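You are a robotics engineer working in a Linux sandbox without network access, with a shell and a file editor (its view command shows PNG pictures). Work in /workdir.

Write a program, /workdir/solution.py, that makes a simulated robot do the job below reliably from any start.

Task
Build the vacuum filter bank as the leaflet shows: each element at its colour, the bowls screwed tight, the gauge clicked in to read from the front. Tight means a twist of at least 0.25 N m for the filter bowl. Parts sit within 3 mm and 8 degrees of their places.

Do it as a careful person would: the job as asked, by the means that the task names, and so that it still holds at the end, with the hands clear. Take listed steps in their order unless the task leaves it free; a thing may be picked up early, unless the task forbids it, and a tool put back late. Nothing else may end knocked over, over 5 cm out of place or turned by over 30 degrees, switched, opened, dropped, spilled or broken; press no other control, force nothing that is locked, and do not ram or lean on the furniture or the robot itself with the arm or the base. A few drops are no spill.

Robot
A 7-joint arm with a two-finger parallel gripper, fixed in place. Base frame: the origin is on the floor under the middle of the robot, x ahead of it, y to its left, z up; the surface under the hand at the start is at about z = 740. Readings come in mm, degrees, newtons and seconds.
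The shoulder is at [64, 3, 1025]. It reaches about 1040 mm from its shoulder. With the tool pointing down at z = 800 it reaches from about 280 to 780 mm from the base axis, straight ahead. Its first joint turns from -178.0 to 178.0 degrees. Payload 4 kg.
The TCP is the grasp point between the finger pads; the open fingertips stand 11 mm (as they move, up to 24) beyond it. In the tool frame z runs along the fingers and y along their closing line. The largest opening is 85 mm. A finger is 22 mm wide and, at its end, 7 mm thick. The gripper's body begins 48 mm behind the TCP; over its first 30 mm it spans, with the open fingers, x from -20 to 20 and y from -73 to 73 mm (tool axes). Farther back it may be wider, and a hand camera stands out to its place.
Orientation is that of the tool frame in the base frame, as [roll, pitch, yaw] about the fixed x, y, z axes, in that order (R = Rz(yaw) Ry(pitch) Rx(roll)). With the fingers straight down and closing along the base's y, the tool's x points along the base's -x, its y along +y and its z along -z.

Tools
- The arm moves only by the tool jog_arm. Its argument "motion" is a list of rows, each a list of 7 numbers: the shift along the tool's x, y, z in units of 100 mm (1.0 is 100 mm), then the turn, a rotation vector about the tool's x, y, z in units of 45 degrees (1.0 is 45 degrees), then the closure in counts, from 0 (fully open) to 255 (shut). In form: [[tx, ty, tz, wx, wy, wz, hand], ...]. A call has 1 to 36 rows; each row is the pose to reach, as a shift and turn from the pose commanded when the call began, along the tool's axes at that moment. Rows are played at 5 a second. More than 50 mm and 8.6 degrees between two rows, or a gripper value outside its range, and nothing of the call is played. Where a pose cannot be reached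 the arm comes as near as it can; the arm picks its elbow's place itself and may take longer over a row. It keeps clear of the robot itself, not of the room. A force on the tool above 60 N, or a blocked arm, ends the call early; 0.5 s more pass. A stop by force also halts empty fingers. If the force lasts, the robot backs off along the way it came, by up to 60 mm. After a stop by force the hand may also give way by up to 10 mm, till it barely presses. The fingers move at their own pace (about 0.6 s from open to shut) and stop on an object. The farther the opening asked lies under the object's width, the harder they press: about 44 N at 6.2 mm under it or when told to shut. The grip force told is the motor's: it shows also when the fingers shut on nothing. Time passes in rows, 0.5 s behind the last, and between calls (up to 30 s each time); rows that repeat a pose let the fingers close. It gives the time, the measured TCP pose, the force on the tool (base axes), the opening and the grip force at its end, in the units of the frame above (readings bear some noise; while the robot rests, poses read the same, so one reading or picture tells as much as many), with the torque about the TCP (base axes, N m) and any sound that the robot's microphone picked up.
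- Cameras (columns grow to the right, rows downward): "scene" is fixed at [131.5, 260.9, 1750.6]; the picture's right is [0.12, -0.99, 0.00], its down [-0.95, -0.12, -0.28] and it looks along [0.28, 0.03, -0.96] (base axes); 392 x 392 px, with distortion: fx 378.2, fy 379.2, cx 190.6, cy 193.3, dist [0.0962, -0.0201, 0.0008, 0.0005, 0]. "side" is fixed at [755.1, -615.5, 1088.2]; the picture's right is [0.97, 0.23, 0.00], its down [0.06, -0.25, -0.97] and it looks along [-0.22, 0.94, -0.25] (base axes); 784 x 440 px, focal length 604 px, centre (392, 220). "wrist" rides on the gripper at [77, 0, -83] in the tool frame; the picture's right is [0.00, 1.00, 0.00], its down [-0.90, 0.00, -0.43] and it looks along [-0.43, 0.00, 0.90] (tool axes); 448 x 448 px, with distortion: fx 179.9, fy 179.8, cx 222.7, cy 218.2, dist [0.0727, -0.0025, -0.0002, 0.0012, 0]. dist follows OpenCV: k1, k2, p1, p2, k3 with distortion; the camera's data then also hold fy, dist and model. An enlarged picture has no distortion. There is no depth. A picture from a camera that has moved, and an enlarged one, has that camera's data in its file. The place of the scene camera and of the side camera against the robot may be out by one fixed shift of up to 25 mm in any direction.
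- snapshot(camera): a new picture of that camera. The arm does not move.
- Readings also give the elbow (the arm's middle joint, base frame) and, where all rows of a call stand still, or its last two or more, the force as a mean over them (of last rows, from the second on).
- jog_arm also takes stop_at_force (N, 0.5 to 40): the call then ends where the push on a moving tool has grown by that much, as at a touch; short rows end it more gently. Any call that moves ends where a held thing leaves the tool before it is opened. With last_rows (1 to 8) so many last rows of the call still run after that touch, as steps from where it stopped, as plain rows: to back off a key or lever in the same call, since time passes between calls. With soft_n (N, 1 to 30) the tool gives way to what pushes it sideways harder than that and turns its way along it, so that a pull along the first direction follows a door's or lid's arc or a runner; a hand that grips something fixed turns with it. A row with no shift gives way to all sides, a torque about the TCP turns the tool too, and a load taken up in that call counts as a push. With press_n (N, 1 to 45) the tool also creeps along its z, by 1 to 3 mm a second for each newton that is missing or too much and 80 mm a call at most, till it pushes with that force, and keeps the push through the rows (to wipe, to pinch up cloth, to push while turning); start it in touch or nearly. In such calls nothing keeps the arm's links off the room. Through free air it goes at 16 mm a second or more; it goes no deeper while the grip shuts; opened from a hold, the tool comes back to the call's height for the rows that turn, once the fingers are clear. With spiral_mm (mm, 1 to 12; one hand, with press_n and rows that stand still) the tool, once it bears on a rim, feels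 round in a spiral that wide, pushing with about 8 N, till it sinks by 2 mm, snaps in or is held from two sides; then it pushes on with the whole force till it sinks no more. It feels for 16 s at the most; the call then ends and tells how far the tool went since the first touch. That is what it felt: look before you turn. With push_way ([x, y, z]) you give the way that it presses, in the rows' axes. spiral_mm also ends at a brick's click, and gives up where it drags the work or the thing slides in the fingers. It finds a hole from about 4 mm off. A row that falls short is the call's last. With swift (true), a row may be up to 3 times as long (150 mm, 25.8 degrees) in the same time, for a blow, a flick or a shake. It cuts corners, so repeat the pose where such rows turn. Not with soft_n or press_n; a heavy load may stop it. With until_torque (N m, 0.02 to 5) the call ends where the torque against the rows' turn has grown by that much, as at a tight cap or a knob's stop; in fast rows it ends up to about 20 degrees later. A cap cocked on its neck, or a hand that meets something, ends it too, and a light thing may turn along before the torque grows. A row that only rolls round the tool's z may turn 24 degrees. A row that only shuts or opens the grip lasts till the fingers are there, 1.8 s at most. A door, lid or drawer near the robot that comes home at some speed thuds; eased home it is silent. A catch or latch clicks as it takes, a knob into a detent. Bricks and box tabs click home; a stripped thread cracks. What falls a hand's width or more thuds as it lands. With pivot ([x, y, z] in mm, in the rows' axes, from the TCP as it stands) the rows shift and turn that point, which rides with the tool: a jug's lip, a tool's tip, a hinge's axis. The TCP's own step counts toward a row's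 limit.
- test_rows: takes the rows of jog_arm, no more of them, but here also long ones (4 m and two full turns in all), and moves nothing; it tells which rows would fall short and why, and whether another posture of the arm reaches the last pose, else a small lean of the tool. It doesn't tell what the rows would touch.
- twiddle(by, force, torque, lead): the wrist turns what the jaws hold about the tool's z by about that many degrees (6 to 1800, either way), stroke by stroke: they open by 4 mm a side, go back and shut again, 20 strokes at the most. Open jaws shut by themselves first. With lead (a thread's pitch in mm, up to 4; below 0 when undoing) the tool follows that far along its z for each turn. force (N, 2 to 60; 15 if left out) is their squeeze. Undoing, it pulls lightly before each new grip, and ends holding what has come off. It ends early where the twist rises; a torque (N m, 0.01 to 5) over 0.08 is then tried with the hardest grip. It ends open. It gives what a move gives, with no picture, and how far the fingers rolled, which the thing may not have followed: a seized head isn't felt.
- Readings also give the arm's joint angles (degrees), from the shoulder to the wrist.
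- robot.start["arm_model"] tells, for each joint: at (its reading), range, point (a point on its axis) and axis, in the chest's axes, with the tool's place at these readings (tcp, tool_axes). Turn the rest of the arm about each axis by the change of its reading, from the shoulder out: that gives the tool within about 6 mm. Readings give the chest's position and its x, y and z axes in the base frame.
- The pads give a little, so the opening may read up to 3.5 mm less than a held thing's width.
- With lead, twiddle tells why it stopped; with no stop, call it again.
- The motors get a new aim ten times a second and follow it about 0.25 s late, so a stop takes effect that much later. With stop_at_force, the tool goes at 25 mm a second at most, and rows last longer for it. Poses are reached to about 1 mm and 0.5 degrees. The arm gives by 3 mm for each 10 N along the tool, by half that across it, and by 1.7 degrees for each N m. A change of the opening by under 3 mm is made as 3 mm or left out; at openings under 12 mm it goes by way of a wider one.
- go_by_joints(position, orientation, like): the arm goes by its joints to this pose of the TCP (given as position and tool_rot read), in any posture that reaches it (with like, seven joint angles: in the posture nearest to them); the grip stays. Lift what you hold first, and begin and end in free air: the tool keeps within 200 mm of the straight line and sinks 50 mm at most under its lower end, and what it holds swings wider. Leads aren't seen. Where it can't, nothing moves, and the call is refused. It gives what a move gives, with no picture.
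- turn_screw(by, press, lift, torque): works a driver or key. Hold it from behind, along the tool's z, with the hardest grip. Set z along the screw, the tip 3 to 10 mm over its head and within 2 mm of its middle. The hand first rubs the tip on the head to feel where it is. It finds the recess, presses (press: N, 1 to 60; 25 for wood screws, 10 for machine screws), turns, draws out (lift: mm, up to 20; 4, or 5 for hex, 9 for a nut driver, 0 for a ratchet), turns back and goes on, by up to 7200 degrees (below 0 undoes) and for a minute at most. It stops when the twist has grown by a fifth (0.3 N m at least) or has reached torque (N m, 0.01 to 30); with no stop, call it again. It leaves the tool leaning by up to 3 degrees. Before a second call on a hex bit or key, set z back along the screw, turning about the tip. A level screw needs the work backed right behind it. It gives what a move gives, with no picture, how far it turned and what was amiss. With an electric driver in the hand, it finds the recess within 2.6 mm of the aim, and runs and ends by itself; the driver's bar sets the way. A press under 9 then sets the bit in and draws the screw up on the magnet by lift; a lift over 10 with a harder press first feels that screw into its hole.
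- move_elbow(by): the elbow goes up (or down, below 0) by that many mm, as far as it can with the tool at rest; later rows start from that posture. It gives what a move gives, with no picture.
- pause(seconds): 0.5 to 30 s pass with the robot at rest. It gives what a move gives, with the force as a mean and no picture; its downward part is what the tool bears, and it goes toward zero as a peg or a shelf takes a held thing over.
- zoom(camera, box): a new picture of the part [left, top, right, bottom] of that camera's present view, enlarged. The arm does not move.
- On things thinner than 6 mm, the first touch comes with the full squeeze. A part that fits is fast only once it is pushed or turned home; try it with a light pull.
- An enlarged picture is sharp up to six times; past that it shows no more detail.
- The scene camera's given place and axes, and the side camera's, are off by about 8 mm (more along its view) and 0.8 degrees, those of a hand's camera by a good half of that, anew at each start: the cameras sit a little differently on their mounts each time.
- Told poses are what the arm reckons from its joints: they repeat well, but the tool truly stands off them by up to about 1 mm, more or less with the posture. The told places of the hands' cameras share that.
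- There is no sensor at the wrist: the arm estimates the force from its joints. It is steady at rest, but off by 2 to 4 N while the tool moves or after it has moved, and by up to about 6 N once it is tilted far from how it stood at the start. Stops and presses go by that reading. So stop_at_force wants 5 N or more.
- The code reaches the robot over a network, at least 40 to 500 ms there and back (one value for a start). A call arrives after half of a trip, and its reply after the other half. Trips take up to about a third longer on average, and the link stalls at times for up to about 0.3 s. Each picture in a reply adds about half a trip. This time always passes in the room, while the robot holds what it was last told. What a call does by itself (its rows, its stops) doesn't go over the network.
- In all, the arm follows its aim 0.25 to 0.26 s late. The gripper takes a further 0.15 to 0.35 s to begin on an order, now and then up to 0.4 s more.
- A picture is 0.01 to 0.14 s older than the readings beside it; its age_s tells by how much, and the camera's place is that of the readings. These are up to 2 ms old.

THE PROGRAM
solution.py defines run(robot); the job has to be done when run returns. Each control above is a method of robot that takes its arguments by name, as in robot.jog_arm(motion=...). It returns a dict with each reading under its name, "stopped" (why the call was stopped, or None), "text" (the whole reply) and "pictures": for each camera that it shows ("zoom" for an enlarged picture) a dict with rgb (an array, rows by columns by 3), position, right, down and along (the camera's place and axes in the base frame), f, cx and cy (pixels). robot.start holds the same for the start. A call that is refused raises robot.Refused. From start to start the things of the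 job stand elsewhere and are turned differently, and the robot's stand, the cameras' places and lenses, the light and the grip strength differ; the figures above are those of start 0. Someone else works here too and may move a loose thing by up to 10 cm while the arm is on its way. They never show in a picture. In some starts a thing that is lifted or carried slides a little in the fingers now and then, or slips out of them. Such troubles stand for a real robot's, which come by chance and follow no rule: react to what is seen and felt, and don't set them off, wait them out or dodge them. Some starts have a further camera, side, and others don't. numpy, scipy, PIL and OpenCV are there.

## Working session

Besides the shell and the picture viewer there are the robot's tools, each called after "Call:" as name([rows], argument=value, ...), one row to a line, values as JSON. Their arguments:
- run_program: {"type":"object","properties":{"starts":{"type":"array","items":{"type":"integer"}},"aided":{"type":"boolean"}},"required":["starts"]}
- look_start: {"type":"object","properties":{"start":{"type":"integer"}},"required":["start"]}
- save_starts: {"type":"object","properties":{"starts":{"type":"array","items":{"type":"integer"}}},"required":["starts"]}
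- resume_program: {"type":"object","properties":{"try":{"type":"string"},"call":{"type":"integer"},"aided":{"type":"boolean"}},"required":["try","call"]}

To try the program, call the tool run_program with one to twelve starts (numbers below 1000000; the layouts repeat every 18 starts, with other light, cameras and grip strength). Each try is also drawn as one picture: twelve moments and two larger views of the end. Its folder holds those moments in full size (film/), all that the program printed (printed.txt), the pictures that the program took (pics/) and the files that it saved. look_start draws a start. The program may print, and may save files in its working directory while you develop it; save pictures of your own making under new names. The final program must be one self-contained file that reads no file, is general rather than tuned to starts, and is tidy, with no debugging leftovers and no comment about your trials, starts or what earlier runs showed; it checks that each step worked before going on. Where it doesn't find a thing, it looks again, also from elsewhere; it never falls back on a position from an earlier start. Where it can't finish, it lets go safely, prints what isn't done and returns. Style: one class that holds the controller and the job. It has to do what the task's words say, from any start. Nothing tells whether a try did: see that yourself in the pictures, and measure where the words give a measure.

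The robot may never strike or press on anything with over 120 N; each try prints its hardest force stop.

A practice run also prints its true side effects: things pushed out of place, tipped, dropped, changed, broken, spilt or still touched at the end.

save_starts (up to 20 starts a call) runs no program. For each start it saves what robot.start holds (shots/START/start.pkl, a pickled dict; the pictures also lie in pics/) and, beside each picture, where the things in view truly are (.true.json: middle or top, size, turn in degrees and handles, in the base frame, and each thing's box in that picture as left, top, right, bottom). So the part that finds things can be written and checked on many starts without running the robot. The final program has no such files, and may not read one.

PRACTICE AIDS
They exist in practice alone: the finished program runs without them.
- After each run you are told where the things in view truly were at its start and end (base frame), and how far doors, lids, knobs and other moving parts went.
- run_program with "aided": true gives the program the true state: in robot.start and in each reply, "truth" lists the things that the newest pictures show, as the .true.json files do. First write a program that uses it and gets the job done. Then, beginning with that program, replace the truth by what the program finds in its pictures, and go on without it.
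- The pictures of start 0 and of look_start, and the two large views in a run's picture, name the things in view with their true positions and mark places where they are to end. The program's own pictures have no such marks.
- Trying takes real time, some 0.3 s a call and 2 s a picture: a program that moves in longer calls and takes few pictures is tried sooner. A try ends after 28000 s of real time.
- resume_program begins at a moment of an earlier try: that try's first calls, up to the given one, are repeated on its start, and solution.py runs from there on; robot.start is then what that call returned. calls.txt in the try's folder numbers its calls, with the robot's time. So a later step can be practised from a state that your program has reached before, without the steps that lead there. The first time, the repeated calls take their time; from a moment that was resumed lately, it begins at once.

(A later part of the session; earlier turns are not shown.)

Call:
run_program(starts=[22,30,32,18,36,38,39,40,41,42,43,45])

```text
start 22: the program ran to its end; ended at 1401 s after 558 calls; force stops 0; side effects: none; picture: runs/042_start22/film.png
truly, at the start (base frame, mm): filter manifold middle [423.0, 355.0, 770.0], turned -41.0 degrees; seal ring middle [90.0, 592.0, 760.0], turned 135.0 degrees; core tube middle [258.0, 727.0, 747.0], turned 135.0 degrees; white filter element middle [346.0, 546.0, 769.0], turned -121.0 degrees; seal ring middle [150.0, 532.0, 760.0], turned 135.0 degrees; core tube middle [201.0, 622.0, 773.0], turned -126.0 degrees; yellow filter element middle [150.0, 737.0, 765.0], turned 112.0 degrees; seal ring middle [210.0, 472.0, 760.0], turned 135.0 degrees; core tube middle [391.0, 607.0, 765.0], turned -41.0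 degrees; green filter element middle [274.0, 610.0, 769.0], turned -38.0 degrees; filter bowl middle [606.0, 234.0, 773.0], turned -124.0 degrees; filter bowl middle [678.0, 174.0, 782.0], turned 145.0 degrees; filter bowl middle [747.0, 125.0, 782.0], turned 145.0 degrees; vacuum gauge middle [622.0, 123.0, 765.0], turned -79.0 degrees; parts board middle [197.0, 578.0, 750.0], turned -45.0 degrees
truly, at the end (base frame, mm): 
UNDONE [] 0 troubles 3 cpu 244 MB 170

start 30: the program ran to its end; ended at 1218 s after 452 calls; force stops 0; side effects: none; picture: runs/042_start30/film.png
truly, at the start (base frame, mm): filter manifold middle [421.0, 290.0, 770.0], turned -38.0 degrees; seal ring middle [90.0, 521.0, 760.0], turned 135.0 degrees; core tube middle [413.0, 706.0, 765.0], turned 149.0 degrees; white filter element middle [281.0, 516.0, 769.0], turned 69.0 degrees; seal ring middle [150.0, 461.0, 760.0], turned 135.0 degrees; core tube middle [224.0, 486.0, 773.0], turned 131.0 degrees; yellow filter element middle [158.0, 640.0, 769.0], turned 160.0 degrees; seal ring middle [210.0, 401.0, 760.0], turned 135.0 degrees; core tube middle [425.0, 496.0, 765.0], turned -120.0 degrees; green filter element middle [253.0, 564.0, 769.0], turned 135.0 degrees; filter bowl middle [614.0, 168.0, 782.0], turned 135.0 degrees; filter bowl middle [674.0, 108.0, 782.0], turned 135.0 degrees; filter bowl middle [734.0, 48.0, 782.0], turned 135.0 degrees; vacuum gauge middle [600.0, 34.0, 768.0], turned -45.0 degrees; parts board middle [197.0, 508.0, 750.0], turned -45.0 degrees
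truly, at the end (base frame, mm): filter manifold middle [421.0, 290.0, 770.0], turned -38.0 degrees; seal ring middle [401.0, 304.0, 772.0], turned 49.0 degrees; core tube middle [462.0, 257.0, 810.0], turned -131.0 degrees; white filter element middle [342.0, 351.0, 806.0], turned -64.0 degrees; seal ring middle [342.0, 351.0, 772.0], turned -33.0 degrees; core tube middle [402.0, 304.0, 810.0], turned -26.0 degrees; yellow filter element middle [402.0, 304.0, 806.0], turned -15.0 degrees; seal ring middle [463.0, 257.0, 772.0], turned -55.0 degrees; core tube middle [341.0, 352.0, 810.0], turned 127.0 degrees; green filter element middle [461.0, 256.0, 806.0], turned -120.0 degrees; filter bowl middle [463.0, 257.0, 809.0], turned -90.0 degrees; filter bowl middle [341.0, 352.0, 809.0], turned 59.0 degrees; filter bowl middle [402.0, 304.0, 809.0], turned 42.0 degrees; vacuum gauge middle [512.0, 218.0, 791.0], turned -37.0 degrees; parts board middle [635.0, 69.0, 751.0], turned -45.0 degrees
UNDONE [] 0 troubles 2 cpu 180 MB 153

start 32: the program ran to its end; ended at 1313 s after 502 calls; force stops 0; side effects: none; picture: runs/042_start32/film.png
truly, at the start (base frame, mm): filter manifold middle [472.0, 267.0, 770.0], turned -39.0 degrees; seal ring middle [125.0, 486.0, 760.0], turned 135.0 degrees; core tube middle [268.0, 648.0, 747.0], turned -43.0 degrees; white filter element middle [375.0, 442.0, 769.0], turned 83.0 degrees; seal ring middle [185.0, 426.0, 760.0], turned 135.0 degrees; core tube middle [185.0, 501.0, 773.0], turned 4.0 degrees; yellow filter element middle [259.0, 542.0, 769.0], turned 169.0 degrees; seal ring middle [245.0, 366.0, 760.0], turned 135.0 degrees; core tube middle [351.0, 212.0, 765.0], turned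 -37.0 degrees; green filter element middle [305.0, 499.0, 769.0], turned -135.0 degrees; filter bowl middle [649.0, 133.0, 782.0], turned 135.0 degrees; filter bowl middle [693.0, 69.0, 773.0], turned 14.0 degrees; filter bowl middle [769.0, 13.0, 782.0], turned 135.0 degrees; vacuum gauge middle [635.0, -1.0, 768.0], turned -45.0 degrees; parts board middle [232.0, 472.0, 750.0], turned -45.0 degrees
truly, at the end (base frame, mm): filter manifold middle [471.0, 267.0, 770.0], turned -39.0 degrees; seal ring middle [453.0, 281.0, 772.0], turned 83.0 degrees; core tube middle [513.0, 234.0, 810.0], turned 0.0 degrees; white filter element middle [393.0, 331.0, 806.0], turned -29.0 degrees; seal ring middle [392.0, 329.0, 772.0], turned -44.0 degrees; core tube middle [453.0, 282.0, 810.0], turned -168.0 degrees; yellow filter element middle [454.0, 282.0, 806.0], turned -4.0 degrees; seal ring middle [512.0, 233.0, 772.0], turned -139.0 degrees; core tube middle [393.0, 330.0, 810.0], turned -121.0 degrees; green filter element middle [513.0, 234.0, 806.0], turned -37.0 degrees; filter bowl middle [453.0, 282.0, 809.0], turned 45.0 degrees; filter bowl middle [513.0, 234.0, 809.0], turned 111.0 degrees; filter bowl middle [393.0, 330.0, 809.0], turned 112.0 degrees; vacuum gauge middle [562.0, 194.0, 791.0], turned -40.0 degrees; parts board middle [670.0, 34.0, 751.0], turned -45.0 degrees; leaflet middle [722.0, 460.0, 873.0], turned -65.0 degrees
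UNDONE [] 0 troubles 1 cpu 203 MB 149

start 18: the program ran to its end; ended at 1272 s after 515 calls; force stops 0; side effects: none; picture: runs/042_start18/film.png
truly, at the start (base frame, mm): filter manifold middle [506.0, 237.0, 770.0], turned -49.0 degrees; seal ring middle [161.0, 450.0, 760.0], turned 135.0 degrees; core tube middle [108.0, 366.0, 765.0], turned -77.0 degrees; white filter element middle [408.0, 395.0, 769.0], turned -43.0 degrees; seal ring middle [221.0, 390.0, 760.0], turned 135.0 degrees; core tube middle [292.0, 401.0, 773.0], turned -47.0 degrees; yellow filter element middle [251.0, 578.0, 769.0], turned 135.0 degrees; seal ring middle [281.0, 330.0, 760.0], turned 135.0 degrees; core tube middle [419.0, 134.0, 765.0], turned -105.0 degrees; green filter element middle [324.0, 494.0, 769.0], turned 135.0 degrees; filter bowl middle [684.0, 98.0, 782.0], turned 135.0 degrees; filter bowl middle [734.0, 31.0, 773.0], turned 38.0 degrees; filter bowl middle [810.0, -43.0, 773.0], turned -131.0 degrees; vacuum gauge middle [670.0, -37.0, 768.0], turned -45.0 degrees; leaflet middle [705.0, 443.0, 873.0], turned -50.0 degrees; parts board middle [267.0, 437.0, 750.0], turned -45.0 degrees
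truly, at the end (base frame, mm): filter manifold middle [507.0, 237.0, 770.0], turned -49.0 degrees; seal ring middle [490.0, 254.0, 772.0], turned 32.0 degrees; core tube middle [541.0, 197.0, 810.0], turned -3.0 degrees; white filter element middle [440.0, 312.0, 806.0], turned 2.0 degrees; seal ring middle [542.0, 197.0, 772.0], turned 151.0 degrees; core tube middle [491.0, 255.0, 810.0], turned 160.0 degrees; yellow filter element middle [491.0, 255.0, 806.0], turned -32.0 degrees; seal ring middle [440.0, 312.0, 772.0], turned -31.0 degrees; core tube middle [440.0, 313.0, 810.0], turned 162.0 degrees; green filter element middle [542.0, 197.0, 806.0], turned -124.0 degrees; filter bowl middle [440.0, 313.0, 809.0], turned 52.0 degrees; filter bowl middle [542.0, 197.0, 809.0], turned -177.0 degrees; filter bowl middle [491.0, 255.0, 809.0], turned 166.0 degrees; vacuum gauge middle [583.0, 150.0, 791.0], turned -48.0 degrees; parts board middle [706.0, -1.0, 751.0], turned -45.0 degrees; leaflet middle [705.0, 443.0, 873.0], turned -50.0 degrees
UNDONE [] 0 troubles 2 cpu 202 MB 169

start 36: the program ran to its end; ended at 1354 s after 533 calls; force stops 0; side effects: none; picture: runs/042_start36/film.png
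truly, at the start (base frame, mm): filter manifold middle [506.0, 237.0, 770.0], turned -49.0 degrees; seal ring middle [161.0, 450.0, 760.0], turned 135.0 degrees; core tube middle [108.0, 366.0, 765.0], turned -77.0 degrees; white filter element middle [408.0, 395.0, 769.0], turned -43.0 degrees; seal ring middle [221.0, 390.0, 760.0], turned 135.0 degrees; core tube middle [292.0, 401.0, 773.0], turned -47.0 degrees; yellow filter element middle [251.0, 578.0, 769.0], turned 135.0 degrees; seal ring middle [281.0, 330.0, 760.0], turned 135.0 degrees; core tube middle [419.0, 134.0, 765.0], turned -105.0 degrees; green filter element middle [324.0, 494.0, 769.0], turned 135.0 degrees; filter bowl middle [684.0, 98.0, 782.0], turned 135.0 degrees; filter bowl middle [734.0, 31.0, 773.0], turned 38.0 degrees; filter bowl middle [810.0, -43.0, 773.0], turned -131.0 degrees; vacuum gauge middle [670.0, -37.0, 768.0], turned -45.0 degrees; parts board middle [267.0, 437.0, 750.0], turned -45.0 degrees
truly, at the end (base frame, mm): filter manifold middle [507.0, 236.0, 770.0], turned -49.0 degrees; seal ring middle [440.0, 312.0, 772.0], turned 41.0 degrees; core tube middle [542.0, 196.0, 810.0], turned -13.0 degrees; white filter element middle [441.0, 312.0, 806.0], turned 46.0 degrees; seal ring middle [542.0, 197.0, 772.0], turned 145.0 degrees; core tube middle [491.0, 254.0, 810.0], turned 144.0 degrees; yellow filter element middle [491.0, 254.0, 806.0], turned -30.0 degrees; seal ring middle [491.0, 254.0, 772.0], turned -68.0 degrees; core tube middle [440.0, 312.0, 810.0], turned -176.0 degrees; green filter element middle [541.0, 197.0, 806.0], turned -143.0 degrees; filter bowl middle [440.0, 312.0, 809.0], turned 47.0 degrees; filter bowl middle [542.0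, 197.0, 809.0], turned -176.0 degrees; filter bowl middle [491.0, 254.0, 809.0], turned 173.0 degrees; vacuum gauge middle [583.0, 149.0, 791.0], turned -49.0 degrees; parts board middle [706.0, -1.0, 751.0], turned -45.0 degrees; leaflet middle [705.0, 443.0, 873.0], turned -50.0 degrees
UNDONE [] 0 troubles 3 cpu 211 MB 160

start 38: the program ran to its end; ended at 1383 s after 509 calls; force stops 0; side effects: none; picture: runs/042_start38/film.png
truly, at the start (base frame, mm): filter manifold middle [373.0, 312.0, 770.0], turned -51.0 degrees; seal ring middle [54.0, 556.0, 760.0], turned 135.0 degrees; core tube middle [37.0, 503.0, 773.0], turned 36.0 degrees; white filter element middle [257.0, 548.0, 769.0], turned 78.0 degrees; seal ring middle [115.0, 496.0, 760.0], turned 135.0 degrees; core tube middle [146.0, 561.0, 773.0], turned -121.0 degrees; yellow filter element middle [134.0, 678.0, 769.0], turned 144.0 degrees; seal ring middle [175.0, 436.0, 760.0], turned 135.0 degrees; core tube middle [248.0, 298.0, 765.0], turned 51.0 degrees; green filter element middle [218.0, 600.0, 769.0], turned 135.0 degrees; filter bowl middle [590.0, 211.0, 782.0], turned 132.0 degrees; filter bowl middle [641.0, 140.0, 773.0], turned -85.0 degrees; filter bowl middle [703.0, 84.0, 782.0], turned 132.0 degrees; vacuum gauge middle [582.0, 103.0, 762.0], turned -4.0 degrees; parts board middle [605.0, 111.0, 751.0], turned -48.0 degrees
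truly, at the end (base frame, mm): filter manifold middle [372.0, 312.0, 770.0], turned -51.0 degrees; seal ring middle [358.0, 330.0, 772.0], turned -23.0 degrees; core tube middle [406.0, 271.0, 810.0], turned 103.0 degrees; white filter element middle [310.0, 390.0, 806.0], turned -57.0 degrees; seal ring middle [309.0, 390.0, 772.0], turned 70.0 degrees; core tube middle [357.0, 330.0, 810.0], turned 73.0 degrees; yellow filter element middle [357.0, 330.0, 806.0], turned 2.0 degrees; seal ring middle [405.0, 271.0, 772.0], turned -103.0 degrees; core tube middle [309.0, 390.0, 810.0], turned -77.0 degrees; green filter element middle [406.0, 271.0, 806.0], turned -143.0 degrees; filter bowl middle [309.0, 390.0, 809.0], turned 44.0 degrees; filter bowl middle [406.0, 270.0, 809.0], turned 76.0 degrees; filter bowl middle [357.0, 330.0, 809.0], turned 57.0 degrees; vacuum gauge middle [446.0, 222.0, 791.0], turned -51.0 degrees; parts board middle [605.0, 111.0, 751.0], turned -48.0 degrees
UNDONE [] 0 troubles 3 cpu 248 MB 180

start 39: the program ran to its end; ended at 1248 s after 493 calls; force stops 0; side effects: none; picture: runs/042_start39/film.png
truly, at the start (base frame, mm): filter manifold middle [514.0, 305.0, 770.0], turned -47.0 degrees; seal ring middle [196.0, 556.0, 760.0], turned 135.0 degrees; core tube middle [98.0, 601.0, 765.0], turned 133.0 degrees; white filter element middle [419.0, 540.0, 769.0], turned 135.0 degrees; seal ring middle [256.0, 496.0, 760.0], turned 135.0 degrees; core tube middle [349.0, 515.0, 773.0], turned -108.0 degrees; yellow filter element middle [302.0, 637.0, 769.0], turned -5.0 degrees; seal ring middle [316.0, 436.0, 760.0], turned 135.0 degrees; core tube middle [499.0, 538.0, 765.0], turned -57.0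 degrees; green filter element middle [359.0, 600.0, 769.0], turned 135.0 degrees; filter bowl middle [715.0, 198.0, 773.0], turned -22.0 degrees; filter bowl middle [759.0, 132.0, 782.0], turned 137.0 degrees; filter bowl middle [821.0, 74.0, 782.0], turned 137.0 degrees; vacuum gauge middle [700.0, 85.0, 765.0], turned -31.0 degrees; parts board middle [303.0, 543.0, 750.0], turned -45.0 degrees; parts board middle [722.0, 92.0, 751.0], turned -43.0 degrees
truly, at the end (base frame, mm): filter manifold middle [513.0, 304.0, 770.0], turned -47.0 degrees; seal ring middle [549.0, 266.0, 772.0], turned -114.0 degrees; core tube middle [496.0, 322.0, 810.0], turned -48.0 degrees; white filter element middle [444.0, 377.0, 806.0], turned 17.0 degrees; seal ring middle [443.0, 378.0, 772.0], turned 75.0 degrees; core tube middle [444.0, 377.0, 810.0], turned 138.0 degrees; yellow filter element middle [497.0, 322.0, 806.0], turned -167.0 degrees; seal ring middle [497.0, 322.0, 772.0], turned 48.0 degrees; core tube middle [549.0, 266.0, 810.0], turned 40.0 degrees; green filter element middle [549.0, 266.0, 806.0], turned -135.0 degrees; filter bowl middle [549.0, 265.0, 809.0], turned 114.0 degrees; filter bowl middle [444.0, 378.0, 809.0], turned 38.0 degrees; filter bowl middle [497.0, 322.0, 809.0], turned 71.0 degrees; vacuum gauge middle [592.0, 220.0, 791.0], turned -47.0 degrees; parts board middle [722.0, 92.0, 751.0], turned -43.0 degrees
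UNDONE [] 0 troubles 2 cpu 189 MB 163

start 40: the program ran to its end; ended at 1412 s after 521 calls; force stops 0; side effects: none; picture: runs/042_start40/film.png
truly, at the start (base frame, mm): filter manifold middle [423.0, 355.0, 770.0], turned -41.0 degrees; seal ring middle [90.0, 592.0, 760.0], turned 135.0 degrees; core tube middle [258.0, 727.0, 747.0], turned 135.0 degrees; white filter element middle [346.0, 546.0, 769.0], turned -121.0 degrees; seal ring middle [150.0, 532.0, 760.0], turned 135.0 degrees; core tube middle [201.0, 622.0, 773.0], turned -126.0 degrees; yellow filter element middle [150.0, 737.0, 765.0], turned 112.0 degrees; seal ring middle [210.0, 472.0, 760.0], turned 135.0 degrees; core tube middle [391.0, 607.0, 765.0], turned -41.0 degrees; green filter element middle [274.0, 610.0, 769.0], turned -38.0 degrees; filter bowl middle [606.0, 234.0, 773.0], turned -124.0 degrees; filter bowl middle [678.0, 174.0, 782.0], turned 145.0 degrees; filter bowl middle [747.0, 125.0, 782.0], turned 145.0 degrees; vacuum gauge middle [622.0, 123.0, 765.0], turned -79.0 degrees; parts board middle [646.0, 130.0, 751.0], turned -35.0 degrees
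truly, at the end (base frame, mm): 
UNDONE [] 0 troubles 3 cpu 226 MB 154

start 41: the program ran to its end; ended at 1326 s after 505 calls; force stops 0; side effects: none; picture: runs/042_start41/film.png
truly, at the start (base frame, mm): filter manifold middle [415.0, 341.0, 770.0], turned -50.0 degrees; seal ring middle [90.0, 592.0, 760.0], turned 135.0 degrees; core tube middle [6.0, 534.0, 765.0], turned -105.0 degrees; white filter element middle [302.0, 576.0, 769.0], turned 56.0 degrees; seal ring middle [150.0, 532.0, 760.0], turned 135.0 degrees; core tube middle [214.0, 590.0, 773.0], turned 102.0 degrees; yellow filter element middle [223.0, 816.0, 761.0], turned -172.0 degrees; seal ring middle [210.0, 472.0, 760.0], turned 135.0 degrees; core tube middle [187.0, 381.0, 765.0], turned 45.0 degrees; green filter element middle [253.0, 635.0, 769.0], turned 135.0 degrees; filter bowl middle [643.0, 239.0, 773.0], turned 154.0 degrees; filter bowl middle [689.0, 166.0, 782.0], turned 137.0 degrees; filter bowl middle [752.0, 109.0, 782.0], turned 137.0 degrees; vacuum gauge middle [587.0, 123.0, 768.0], turned 50.0 degrees; parts board middle [652.0, 126.0, 751.0], turned -43.0 degrees; leaflet middle [622.0, 600.0, 873.0], turned -66.0 degrees
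truly, at the end (base frame, mm): filter manifold middle [415.0, 341.0, 770.0], turned -50.0 degrees; seal ring middle [400.0, 360.0, 772.0], turned -20.0 degrees; core tube middle [449.0, 300.0, 810.0], turned -36.0 degrees; white filter element middle [351.0, 419.0, 806.0], turned -59.0 degrees; seal ring middle [350.0, 418.0, 772.0], turned 45.0 degrees; core tube middle [351.0, 419.0, 810.0], turned -39.0 degrees; yellow filter element middle [399.0, 360.0, 806.0], turned 60.0 degrees; seal ring middle [449.0, 300.0, 772.0], turned 151.0 degrees; core tube middle [400.0, 360.0, 810.0], turned -102.0 degrees; green filter element middle [448.0, 300.0, 806.0], turned -97.0 degrees; filter bowl middle [449.0, 300.0, 809.0], turned -160.0 degrees; filter bowl middle [351.0, 419.0, 809.0], turned 64.0 degrees; filter bowl middle [400.0, 360.0, 809.0], turned 42.0 degrees; vacuum gauge middle [490.0, 252.0, 791.0], turned -50.0 degrees; parts board middle [652.0, 126.0, 751.0], turned -43.0 degrees
UNDONE [] 0 troubles 2 cpu 201 MB 153

start 42: the program ran to its end; ended at 1256 s after 461 calls; force stops 0; side effects: none; picture: runs/042_start42/film.png
truly, at the start (base frame, mm): filter manifold middle [488.0, 280.0, 770.0], turned -56.0 degrees; seal ring middle [161.0, 521.0, 760.0], turned 135.0 degrees; core tube middle [90.0, 566.0, 765.0], turned 23.0 degrees; white filter element middle [393.0, 489.0, 769.0], turned -154.0 degrees; seal ring middle [221.0, 461.0, 760.0], turned 135.0 degrees; core tube middle [296.0, 515.0, 773.0], turned -49.0 degrees; yellow filter element middle [291.0, 725.0, 761.0], turned 41.0 degrees; seal ring middle [281.0, 401.0, 760.0], turned 135.0 degrees; core tube middle [524.0, 404.0, 765.0], turned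 52.0 degrees; green filter element middle [324.0, 564.0, 769.0], turned 135.0 degrees; filter bowl middle [672.0, 153.0, 782.0], turned 139.0 degrees; filter bowl middle [736.0, 97.0, 782.0], turned 139.0 degrees; filter bowl middle [800.0, 41.0, 782.0], turned 139.0 degrees; vacuum gauge middle [669.0, 48.0, 765.0], turned -143.0 degrees; parts board middle [700.0, 56.0, 751.0], turned -41.0 degrees
truly, at the end (base frame, mm): filter manifold middle [488.0, 280.0, 770.0], turned -56.0 degrees; seal ring middle [431.0, 363.0, 772.0], turned 62.0 degrees; core tube middle [518.0, 236.0, 810.0], turned 86.0 degrees; white filter element middle [432.0, 364.0, 806.0], turned 72.0 degrees; seal ring middle [475.0, 299.0, 772.0], turned 53.0 degrees; core tube middle [432.0, 364.0, 810.0], turned 168.0 degrees; yellow filter element middle [475.0, 299.0, 806.0], turned -79.0 degrees; seal ring middle [517.0, 236.0, 772.0], turned -114.0 degrees; core tube middle [475.0, 299.0, 810.0], turned -76.0 degrees; green filter element middle [517.0, 236.0, 806.0], turned -126.0 degrees; filter bowl middle [432.0, 363.0, 809.0], turned 45.0 degrees; filter bowl middle [518.0, 236.0, 809.0], turned -75.0 degrees; filter bowl middle [475.0, 300.0, 809.0], turned 69.0 degrees; vacuum gauge middle [553.0, 184.0, 791.0], turned -56.0 degrees; parts board middle [267.0, 508.0, 750.0], turned -45.0 degrees; parts board middle [700.0, 56.0, 751.0], turned -41.0 degrees
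UNDONE [] 0 troubles 0 cpu 168 MB 152

start 43: the program ran to its end; ended at 1396 s after 481 calls; force stops 0; side effects: none; picture: runs/042_start43/film.png
truly, at the start (base frame, mm): filter manifold middle [501.0, 298.0, 770.0], turned -48.0 degrees; seal ring middle [161.0, 521.0, 760.0], turned 135.0 degrees; core tube middle [158.0, 623.0, 747.0], turned -127.0 degrees; white filter element middle [384.0, 504.0, 769.0], turned 135.0 degrees; seal ring middle [221.0, 461.0, 760.0], turned 135.0 degrees; core tube middle [257.0, 544.0, 773.0], turned -113.0 degrees; yellow filter element middle [295.0, 617.0, 769.0], turned -83.0 degrees; seal ring middle [281.0, 401.0, 760.0], turned 135.0 degrees; core tube middle [179.0, 393.0, 765.0], turned 65.0 degrees; green filter element middle [324.0, 564.0, 769.0], turned 135.0 degrees; filter bowl middle [679.0, 173.0, 782.0], turned 138.0 degrees; filter bowl middle [742.0, 115.0, 782.0], turned 138.0 degrees; filter bowl middle [805.0, 58.0, 782.0], turned 138.0 degrees; vacuum gauge middle [708.0, 65.0, 768.0], turned -42.0 degrees; parts board middle [267.0, 508.0, 750.0], turned -45.0 degrees
truly, at the end (base frame, mm): filter manifold middle [501.0, 298.0, 770.0], turned -47.0 degrees; seal ring middle [485.0, 315.0, 772.0], turned 59.0 degrees; core tube middle [537.0, 259.0, 810.0], turned 133.0 degrees; white filter element middle [433.0, 372.0, 806.0], turned 20.0 degrees; seal ring middle [432.0, 371.0, 772.0], turned -39.0 degrees; core tube middle [432.0, 372.0, 810.0], turned 110.0 degrees; yellow filter element middle [485.0, 316.0, 806.0], turned 124.0 degrees; seal ring middle [536.0, 259.0, 772.0], turned -87.0 degrees; core tube middle [484.0, 316.0, 810.0], turned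 -102.0 degrees; green filter element middle [537.0, 259.0, 806.0], turned -123.0 degrees; filter bowl middle [537.0, 259.0, 809.0], turned -97.0 degrees; filter bowl middle [432.0, 372.0, 809.0], turned 56.0 degrees; filter bowl middle [484.0, 316.0, 809.0], turned 6.0 degrees; vacuum gauge middle [579.0, 213.0, 791.0], turned -47.0 degrees; parts board middle [705.0, 75.0, 751.0], turned -42.0 degrees; leaflet middle [709.0, 540.0, 873.0], turned -45.0 degrees
UNDONE [('vacuum gauge', 3)] 1 troubles 8 cpu 216 MB 153

start 45: the program ran to its end; ended at 1052 s after 401 calls; force stops 0; side effects: none; picture: runs/042_start45/film.png
truly, at the start (base frame, mm): filter manifold middle [411.0, -196.0, 770.0], turned 90.0 degrees; seal ring middle [338.0, 204.0, 760.0], turned 88.0 degrees; core tube middle [235.0, 137.0, 765.0], turned -72.0 degrees; white filter element middle [485.0, 55.0, 769.0], turned 129.0 degrees; seal ring middle [335.0, 119.0, 760.0], turned 88.0 degrees; core tube middle [414.0, 159.0, 773.0], turned -111.0 degrees; yellow filter element middle [483.0, 239.0, 769.0], turned -75.0 degrees; seal ring middle [332.0, 34.0, 760.0], turned 88.0 degrees; core tube middle [555.0, -72.0, 765.0], turned 12.0 degrees; green filter element middle [481.0, 114.0, 769.0], turned 88.0 degrees; filter bowl middle [453.0, -415.0, 782.0], turned 90.0 degrees; filter bowl middle [453.0, -500.0, 782.0], turned 90.0 degrees; filter bowl middle [435.0, -586.0, 773.0], turned -29.0 degrees; vacuum gauge middle [348.0, -500.0, 768.0], turned -90.0 degrees; leaflet middle [723.0, -181.0, 873.0], turned -80.0 degrees; parts board middle [401.0, 117.0, 750.0], turned -92.0 degrees
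truly, at the end (base frame, mm): filter manifold middle [410.0, -197.0, 770.0], turned 90.0 degrees; seal ring middle [410.0, -221.0, 772.0], turned -143.0 degrees; core tube middle [411.0, -221.0, 810.0], turned 95.0 degrees; white filter element middle [411.0, -298.0, 806.0], turned 177.0 degrees; seal ring middle [410.0, -298.0, 772.0], turned -133.0 degrees; core tube middle [411.0, -298.0, 810.0], turned -51.0 degrees; yellow filter element middle [411.0, -221.0, 806.0], turned 90.0 degrees; seal ring middle [410.0, -144.0, 772.0], turned 12.0 degrees; core tube middle [410.0, -144.0, 810.0], turned -109.0 degrees; green filter element middle [410.0, -144.0, 806.0], turned -48.0 degrees; filter bowl middle [410.0, -221.0, 809.0], turned -23.0 degrees; filter bowl middle [411.0, -298.0, 809.0], turned -143.0 degrees; filter bowl middle [404.0, -418.0, 773.0], turned 118.0 degrees; vacuum gauge middle [348.0, -500.0, 768.0], turned -90.0 degrees; parts board middle [398.0, -500.0, 751.0], turned -90.0 degrees; leaflet middle [723.0, -181.0, 873.0], turned -80.0 degrees
UNDONE [('filter bowl', 2), ('vacuum gauge', 3)] 2 troubles 9 cpu 213 MB 154
```

```bash
cd /workdir; grep "TROUBLE" runs/042_*/log.txt | cut -c10-170 | grep -v "start43\|start45"; ./lg 042_start43 1200 1400 170 | grep -v "track\|ref moved" | head -50
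```

```text
start18/log.txt:[ 509 c205 #71] !! TROUBLE in install : the filter element is not where it was
start18/log.txt:[ 843 c340 #103] !! TROUBLE in install : the filter bowl is not where it was
start22/log.txt:[ 391 c133 #56] !! TROUBLE in install : the hand met something on its way to the seal ring
start22/log.txt:[ 680 c265 #93] !! TROUBLE in install : the filter element is not where it was
start22/log.txt:[1171 c459 #125] !! TROUBLE in install : the filter bowl is not where it was
start30/log.txt:[ 382 c123 #50] !! TROUBLE in install : the seal ring has left the hand
start30/log.txt:[ 597 c220 #77] !! TROUBLE in install : the core tube has left the hand
start32/log.txt:[1042 c388 #100] !! TROUBLE in install : the filter bowl is not where it was
start36/log.txt:[ 520 c201 #69] !! TROUBLE in install : the filter element is not where it was
start36/log.txt:[ 637 c248 #86] !! TROUBLE in install : the jaws did not shut on the filter element
start36/log.txt:[ 897 c350 #105] !! TROUBLE in install : the filter bowl is not where it was
start38/log.txt:[ 473 c150 #56] !! TROUBLE in install : the core tube is not where it was
start38/log.txt:[ 553 c182 #67] !! TROUBLE in install : the core tube is not where it was
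start38/log.txt:[ 914 c325 #97] !! TROUBLE in install : the jaws did not shut on the filter bowl
start39/log.txt:[ 967 c372 #101] !! TROUBLE in install : the filter bowl is not where it was
start39/log.txt:[1232 c480 #121] !! TROUBLE in install : a move ended early (stopped in row 3: the held thing left the tool; the commanded pose is now the measur
start40/log.txt:[ 492 c168 #63] !! TROUBLE in install : the core tube has left the hand
start40/log.txt:[ 796 c293 #96] !! TROUBLE in install : the hand met something on its way to the filter element
start40/log.txt:[1172 c427 #115] !! TROUBLE in install : the filter bowl is not where it was
start41/log.txt:[ 581 c216 #76] !! TROUBLE in install : the jaws did not shut on the filter element
start41/log.txt:[1032 c388 #103] !! TROUBLE in install : the filter bowl is not where it was
[1272 c431 #105]    ! [537.1, 255.7, 827.3] F [-2.4, 0.0, 1.2] w 48.4 stopped in row 7: the torque grew by the amount asked; the commanded pose is now the measured one
[1283 c436 #105]    ! [536.0, 259.0, 833.9] F [0.8, 1.2, -0.1] w 48.7 stopped in row 3: the torque grew by the amount asked; the commanded pose is now the measured one
[1283 c436 #105] screwed True 1098
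[1287 c438 #105] checkpoint 438 vacuum gauge
[1287 c438 #105] == install vacuum gauge 3
[1287 c438 #105] grip vacuum gauge at [696.  52. 768.] stance [7, 659, 784, -22, 4, 37] lean 75 w 40.0 False 0.4s
[1293 c440 #106] confirm 0.82 [0.4, 0.7, -0.0]
[1306 c445 #107] set_down vacuum gauge
[1312 c446 #107]    q [-56, 112, -106, 78, 46, 68, 72] [4, 557, 852, 72, -19, 75]
[1312 c447 #108] hold 0.7 foot moved [-0.0, -0.03, 0.45] y 0.09 swing [-144.8, 0.0, 39.3] w 39.7 24.9
[1314 c448 #108]    q [-56, 112, -106, 78, 46, 68, 73] [4, 557, 850, 72, -18, 76]
[1321 c450 #108]    ! [615.6, 41.7, 778.7] F [1.5, 0.4, 2.2] w 39.7 stopped in row 10: TOUCH
[1326 c452 #108]    q [-60, 112, -98, 70, 39, 72, 86] [-1, 547, 792, 74, -12, 81]
[1326 c452 #108] forget vacuum gauge
[1335 c456 #110] examine vacuum gauge [619.  58. 766.] -> ([618.4, 58.5, 765.5], 'tilt', 0.0, 0.8, None, False, -56.3)
[1335 c456 #110] grip vacuum gauge at [618.  59. 748.] stance [6, 561, 787, 0, 0, -18] lean 0 w 40.0 True 0.4s
[1342 c458 #111] confirm 0.88 [0.3, -0.1, -0.0]
[1358 c465 #113] hold 0.75 foot moved [-0.0, -0.04, -0.05] y -0.0 swing [-0.0, 0.0, 1.3] w 39.7 24.3
[1361 c467 #114] hold 0.76 foot moved [-0.0, 0.01, 0.06] y 0.01 swing [0.0, -0.0, -0.1] w 39.7 25.1
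[1369 c470 #114]    ! [579.7, 212.3, 813.4] F [-0.7, 1.4, 0.9] w 39.7 stopped in row 11: TOUCH
[1369 c470 #114] lower vacuum gauge calls 3 at [-0.2, -0.0, -1.5]
[1388 c477 #114]    ! [580.8, 213.9, 831.5] F [-5.4, -1.1, 19.6] w 24.9 heard: snap
[1390 c479 #114]    ! [581.2, 213.3, 831.6] F [-1.4, 0.3, -2.0] w 30.4 stopped in row 1: the held thing left the tool; the commanded pose is now the measured one
[1390 c479 #114] !! TROUBLE in install : a move ended early (stopped in row 1: the held thing left the tool; the commanded pose is now the measured one)
[1393 c480 #114] == install vacuum gauge 3
[1393 c480 #114] !! TROUBLE in install : no room over the vacuum gauge
[1393 c480 #114] == install vacuum gauge 3
[1393 c480 #114] !! TROUBLE in install : no room over the vacuum gauge
[1393 c480 #114] == install vacuum gauge 3
[1393 c480 #114] !! TROUBLE in install : no room over the vacuum gauge
[1393 c480 #114] == install vacuum gauge 3
[1393 c480 #114] !! TROUBLE in install : no room over the vacuum gauge
[1393 c480 #114] == install vacuum gauge 3
[1393 c480 #114] !! TROUBLE in install : no room over the vacuum gauge
[1393 c480 #114] == install vacuum gauge 3
[1393 c480 #114] !! TROUBLE in install : no room over the vacuum gauge
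[1393 c480 #114] == install vacuum gauge 3
[1393 c480 #114] !! TROUBLE in install : no room over the vacuum gauge
```

```bash
cd /workdir && ./lg 042_start45 880 1100 170 | grep -v "track\|ref moved" | head -60
```

```text
[ 976 c357 #93]    ! [407.9, -215.3, 831.5] F [0.3, 0.0, 0.5] w 49.2 stopped in row 26: the torque grew by the amount asked; the commanded pose is now the measured one
[ 980 c360 #93]    ! [408.1, -215.6, 831.6] F [0.0, 1.2, 0.8] w 49.2 stopped in row 2: the torque grew by the amount asked; the commanded pose is now the measured one
[ 980 c360 #93] screwed True 1292
[ 984 c362 #93] == install filter bowl 2
[ 984 c362 #93] grip filter bowl at [ 406. -571.  773.] stance [-57, 706, 784, 6, -12, 27] lean 105 w 49.0 False 0.1s
[ 987 c364 #94] confirm 0.54 [-0.8, -0.2, -0.0]
[ 999 c369 #95] set_down filter bowl
[1003 c371 #96] !! TROUBLE in install : the filter bowl is not seen in the hand
[1005 c372 #96] == install filter bowl 2
[1005 c372 #96] set_down filter bowl
[1007 c374 #97] !! TROUBLE in install : the filter bowl is not seen in the hand
[1009 c375 #97] == install filter bowl 2
[1009 c375 #97] set_down filter bowl
[1010 c377 #98] !! TROUBLE in install : the filter bowl is not seen in the hand
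[1012 c378 #98] == install filter bowl 2
[1012 c378 #98] set_down filter bowl
[1014 c380 #99] !! TROUBLE in install : the filter bowl is not seen in the hand
[1016 c381 #99] == install filter bowl 2
[1016 c381 #99] set_down filter bowl
[1018 c383 #100] !! TROUBLE in install : the filter bowl is not seen in the hand
[1020 c384 #100] == install filter bowl 2
[1020 c384 #100] set_down filter bowl
[1022 c386 #101] !! TROUBLE in install : the filter bowl is not seen in the hand
[1024 c387 #101] == install filter bowl 2
[1024 c387 #101] set_down filter bowl
[1025 c389 #102] !! TROUBLE in install : the filter bowl is not seen in the hand
[1028 c390 #102] == install filter bowl 2
[1028 c390 #102] set_down filter bowl
[1029 c392 #103] !! TROUBLE in install : the filter bowl is not seen in the hand
[1032 c393 #103] set_down filter bowl
[1033 c395 #104] !! TROUBLE in set_down : the filter bowl is not seen in the hand
[1045 c398 #104]    ! [416.7, -414.8, 784.9] F [-0.6, -0.3, 4.0] w 48.8 stopped in row 8: TOUCH
```

```bash
cd /workdir && ls && wc -l src/*.py && cat src/70_job.py
```

```text
base.py
build.py
dev.py
devlog.py
devrun.py
ed.py
evs.py
exp1.py
exp10.py
exp11.py
exp12.py
exp13.py
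exp14.py
exp15.py
exp2.py
exp3.py
exp4.py
exp5.py
exp6.py
exp7.py
exp8.py
exp9.py
lg
m1.py
m2.py
m3.py
maps.py
mc.py
meas.py
mont.py
off.py
par_man.pkl
pics
plan.py
rep.py
runs
shots
show.py
show_truth.py
showh.py
showm.py
solution.py
src
start0
t1.py
t10.py
t11.py
t12.py
t2.py
t3.py
t4.py
t5.py
t6.py
t7.py
t8.py
t9.py
truth.py
v
    58 src/10_geom.py
    54 src/20_cam.py
   261 src/30_edges.py
    42 src/40_models.py
    71 src/45_parts.py
   223 src/50_find.py
   158 src/60_arm.py
    78 src/65_grip.py
   213 src/70_job.py
   172 src/75_scene.py
   208 src/80_handle.py
   252 src/85_fit.py
   147 src/90_run.py
  1937 total


# ---------------------------------------------------------------- the job

TABLE = make_shape(boxes=[((-1500, -1500, -60), (1500, 1500, 0))])
COLUMN_AND_MAST = make_shape(cylinders=[(0, 0, 150, -1100, -200), (0, 0, 80, -200, 150), (-110, 170, 90, -300, 900)])
# The bench stands in a corner; in the frame of the board with the ring stands: its top, and the walls with a margin.
BENCH = np.array([(-385.0, -215.0), (1000.0, 600.0)])
WALLS = make_shape(boxes=[((-900, -1200, -700), (-325, 1200, 1200)), ((-900, -1200, -700), (-270, -250, 1200)),
                          ((-900, 560, -700), (1500, 900, 1200))])
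CARRY_Z = TABLE_Z + 125.0
SAFE_Z = TABLE_Z + 380.0
SQUINT = -6.0
GIVE = 0.3
PATIENCE = 8
RING_PRESS_OPENING, GAUGE_PRESS_OPENING = 43.5, 30.0
CLICK_FORCE = 28.0
BOWL_TORQUE, BOWL_PRESS, STROKE = 0.42, 9.0, 280.0
PECKS = [(0.0, 0.0)] + [point[:2] for radius, count in ((0.9, 6), (1.8, 10), (0.4, 3), (2.7, 14))
                        for point in circle_points(0, 0, radius, 0, count)]
SURVEY_SPOTS = ([(-330, 10), (330, 10), (0, -10)], [(-480, -40), (-380, 240), (-60, 130)],
                [(380, 240), (560, 0)], [(-280, -170), (280, -170)], [(-540, 90), (-500, 400), (640, 300)])


class FilterBankBuilder:
    """Drives the arm and builds the filter bank.  A step that fails raises RuntimeError and is tried anew."""

    def __init__(self, robot):
        self.robot = robot
        self.arm = arm_measures(robot.start)
        self.jaws = self.camera_seat = np.eye(4)
        self.heard = ""
        self.note(robot.start)
        self.opening = FULL_OPENING
        self.lens = robot.start["pictures"]["wrist"]
        self.mount = inverse(self.tool) @ told_camera(self.lens)
        self.manifold = self.labels = None
        self.boards, self.fittings, self.leaflet = [], [], []
        self.parts, self.shunned, self.crowded = [], [], []
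        self.held = self.around = self.astray = None
        self.manifold_lost = False

    # ------------------------------------------------------------ moving

    def note(self, reply):
        """Take in the readings of a reply; gives why its call was stopped, or None."""
        self.reply = reply
        told = pose(Rotation.from_euler("xyz", reply["tool_rot"], degrees=True).as_matrix(), reply["position"])
        self.tool = told @ self.jaws
        self.width = reply["gripper_width"]
        self.heard += str(reply.get("heard") or "")
        return reply["stopped"]

    def play(self, poses, **options):
        """Take the tool through poses, a row for each; gives why it stopped short, or None."""
        origin = self.tool
        while poses:
            twists = [twist_of(self.jaws @ inverse(origin) @ T @ inverse(self.jaws)) for T in poses[:36]]
            rows = [[*(move / 100), *(rotation / 45), counts_for(self.opening)] for move, rotation
                    in itertools.takewhile(lambda twist: np.linalg.norm(twist[1]) < 165, twists)]
            stop = self.note(self.robot.jog_arm(motion=np.array(rows).tolist(), **options))
            if self.held and self.width < self.held.grip.width - 5.0:
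                part, self.held = self.held, None
                part.pose = self.tool @ part.in_hand
                self.forget(part)
                raise RuntimeError(f"the {part.kind.name} has left the hand")
            if "out of reach" in self.reply["text"]:
                self.shunned.append(poses[-1])
                return "out of reach"
            if stop:
                return stop
            origin, poses = poses[len(rows) - 1], poses[len(rows):]
        return None

    def move(self, *way, step=30.0):
        """A free move along a way that ends at rest."""
        stop = self.play(pace([self.tool, *way], step) + [way[-1]] * 2)
        if stop:
            raise RuntimeError(f"a move ended early ({stop})")

    def feel(self, target, force=8.0, step=4.0):
        """Move slowly toward a pose; tells whether something was touched on the way."""
        return bool(self.play(pace([self.tool, target], step) + [target], stop_at_force=force))

    def set_jaws(self, opening):
        self.opening = float(np.clip(opening, 0.0, FULL_OPENING))
        return self.play([self.tool] * 2)

    def things(self, but=None):
        """All that the hand has to keep off, as shapes and poses."""
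        return self.surroundings() + self.leaflet + self.fixtures() + self.standing(but)

    def surroundings(self):
        walls = [] if self.manifold is None else [(WALLS, self.bench())]
        return [(TABLE, shift(z=TABLE_Z)), (COLUMN_AND_MAST, shift(*self.arm.shoulder))] + walls

    def standing(self, but=None):
        return [(part.kind.shape, part.pose) for part in self.parts if part is not but and part is not self.held]

    def fixtures(self):
        return self.boards + self.fittings + ([] if self.manifold is None else [(MANIFOLD, self.manifold)])

    def site(self):
        """The manifold's pose, turned so that y points away from the robot whichever way round it stands."""
        return max((self.manifold @ turn(z=yaw) for yaw in range(0, 360, 90)),
                   key=lambda T: T[:3, 1] @ (T[:3, 3] - self.arm.shoulder))

    def bench(self):
        """The pose of the board with the ring stands; till that is found, a guess from the manifold beside it."""
        return next((T for shape, T in self.fittings if shape is RING_STANDS), self.site() @ shift(x=-320.0))

    def bulk(self):
        """The hand and what it holds, as balls in the tool frame."""
        balls = hand_balls(round(self.width))
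        if self.held:
            points = apply(self.held.in_hand, self.held.kind.skin)
            balls = np.concatenate([balls, np.column_stack([points, np.zeros(len(points))])])
        return balls

    def easiest(self, poses, costs, room):
        """The number of the best pose, by its cost, the arm's strain and room(number) in mm; None if none will do.

        Poses like one that has failed before come last.
        """
        poses = np.asarray(poses).reshape(-1, 4, 4)
        costs = np.asarray(costs) + postures(self.arm, poses)[1]
        for T in self.shunned:
            alike = np.einsum("nij,ij->n", poses[:, :3, :3], T[:3, :3]) > 1 + 2 * math.cos(math.radians(28))
            costs += 8.0 * (alike & (np.linalg.norm(poses[:, :3, 3] - T[:3, 3], axis=1) < 100.0))
        best, least = None, np.inf
        for k in np.argsort(costs):
            if costs[k] >= least:
                break
            gap = room(k)
            total = costs[k] + 4.0 * max(0.0, 1.0 - gap / 8.0) ** 2
            if gap > 0 and total < least:
                best, least = k, total
        return best

    def route(self, target):
        """A clear way to a pose: up to the carrying height, round the robot's axis and down."""
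        balls, start, end = self.bulk(), stance(self.arm, self.tool), stance(self.arm, target)
        for at, wrist in ((start, self.reply["joint angles"][6]), (end, postures(self.arm, target)[0][0, 6])):
            at[5] = wrist + wrap(at[5] - wrist)
        count = 2 + int(np.abs((end - start) / (3, 30, 30, 8, 8, 8)).max())

        def raised(T, floor):
            return shift(z=max(0.0, floor - (apply(T, balls[:, :3])[:, 2] - balls[:, 3]).min())) @ T

        for floor, inward in ((CARRY_Z, 0), (CARRY_Z, 80), (CARRY_Z, 160), (CARRY_Z + 70, 80), (CARRY_Z + 160, 0)):
            way = []
            for f in np.linspace(0, 1, count + inward // 20):
                at = start + f * (end - start)
                at[1] = max(at[1] - inward * math.sin(math.pi * f) ** 0.5, min(at[1], 380.0))
                way.append(within_reach(self.arm, raised(stance_pose(self.arm, *at), floor)))
            things = [thing for thing in self.things() if clearance(balls, way[:1], [thing], 3.0) > 2.0]
            if clearance(balls, way, things) >= np.clip(clearance(balls, [way[0], way[-1]], things) - 1.0, 2.0, 15.0):
                return way + [target]
        raise RuntimeError("no clear way")

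    def travel(self, target):
        """Go to a pose by a clear way; an empty arm whose shoulder has wound itself round is straightened first."""
        if not self.held and abs(wrap(self.reply["joint angles"][0] - stance(self.arm, self.tool)[0])) > 60.0:
            self.unfold()
        self.move(*self.route(target), step=30.0 if self.held else 42.0)

    def unfold(self):
        """Rise, and bring the arm into its easiest posture with the hand camera on the far side."""
        self.play(pace([self.tool, within_reach(self.arm, shift(z=max(SAFE_Z - self.tool[2, 3], 1.0)) @ self.tool)], 35.0))
        for bearing in np.clip(stance(self.arm, self.tool)[0], -55.0, 55.0) * np.array([1.0, 0.5, 0.0]):
            target = stance_pose(self.arm, bearing, 420.0, SAFE_Z)
            with contextlib.suppress(self.robot.Refused):
                self.note(self.robot.go_by_joints(position=target[:3, 3].tolist(), orientation=[180.0, 0.0, float(bearing)],
                                                  like=postures(self.arm, target)[0][0].tolist()))
                return

    # ------------------------------------------------------------ looking

    def view_of(self, picture):
        view = make_view(picture, told_camera(picture) @ self.camera_seat)
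        view.told = told_camera(picture)
        view.tool = view.camera @ inverse(self.mount)
        view.hand = (hand_shape(self.width), view.tool)
        return view

    def snapshot(self):
        return self.view_of(self.robot.snapshot(camera="wrist")["pictures"]["wrist"])

    def zoom(self, point, size):
        """An enlarged view of the hand camera, size mm wide at the point."""
        x, y, depth = apply(inverse(self.tool @ self.mount), point)
        flat, limit = np.array([x, y]) / depth, min(np.shape(self.lens["rgb"])[:2])
        middle = (self.lens["cx"], self.lens["cy"]) + self.lens["f"] * flat * (1 + self.lens["dist"][0] * flat @ flat)
        side = int(np.clip(self.lens["f"] * size / depth, limit / 6, limit))
        left, top = (int(v) for v in np.clip(middle - side / 2, 0, limit - side))
        return self.view_of(self.robot.zoom(camera="wrist", box=[left, top, left + side, top + side])["pictures"]["zoom"])

    def look(self, point, size, distance, lean=(0.0, 0.0), spin=0.0):
        """Bring the camera over a point, as near to the given lean and spin as is easy, and take a view."""
        camera = turn(y=SQUINT) @ shift(0, 0, -distance) @ turn(y=-SQUINT) @ shift(*-self.mount[:3, 3])
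        frame = shift(*point) @ turn(z=heading(point - self.arm.shoulder))
        changes = np.array(list(itertools.product((0, -15, 15), (0, -12, -24, -36, 12), (0, -30, 30, -60, 60, -90, 90))))
        options = [frame @ turn(*(lean + change[:2])) @ turn(z=spin + change[2]) @ POINT_DOWN @ camera
                   for change in changes]
        around = point + np.array(list(itertools.product((-15, 15), (-15, 15), (0, 15))))
        hidden = [np.any([hidden_by(shape, apply(inverse(T), around), apply(inverse(T) @ option, self.mount[:3, 3]))
                          for shape, T in self.leaflet] or [[False]], axis=0).mean() for option in options]
        k = self.easiest(options, np.abs(changes) @ (1 / 8, 1 / 8, 1 / 25) + 10.0 * np.array(hidden),
                         lambda k: clearance(self.bulk(), [options[k]], self.things(), 30.0) - 18.0)
        if k is None:
            raise RuntimeError("no place to look from")
        self.travel(options[k])
        return self.zoom(point, size)
```

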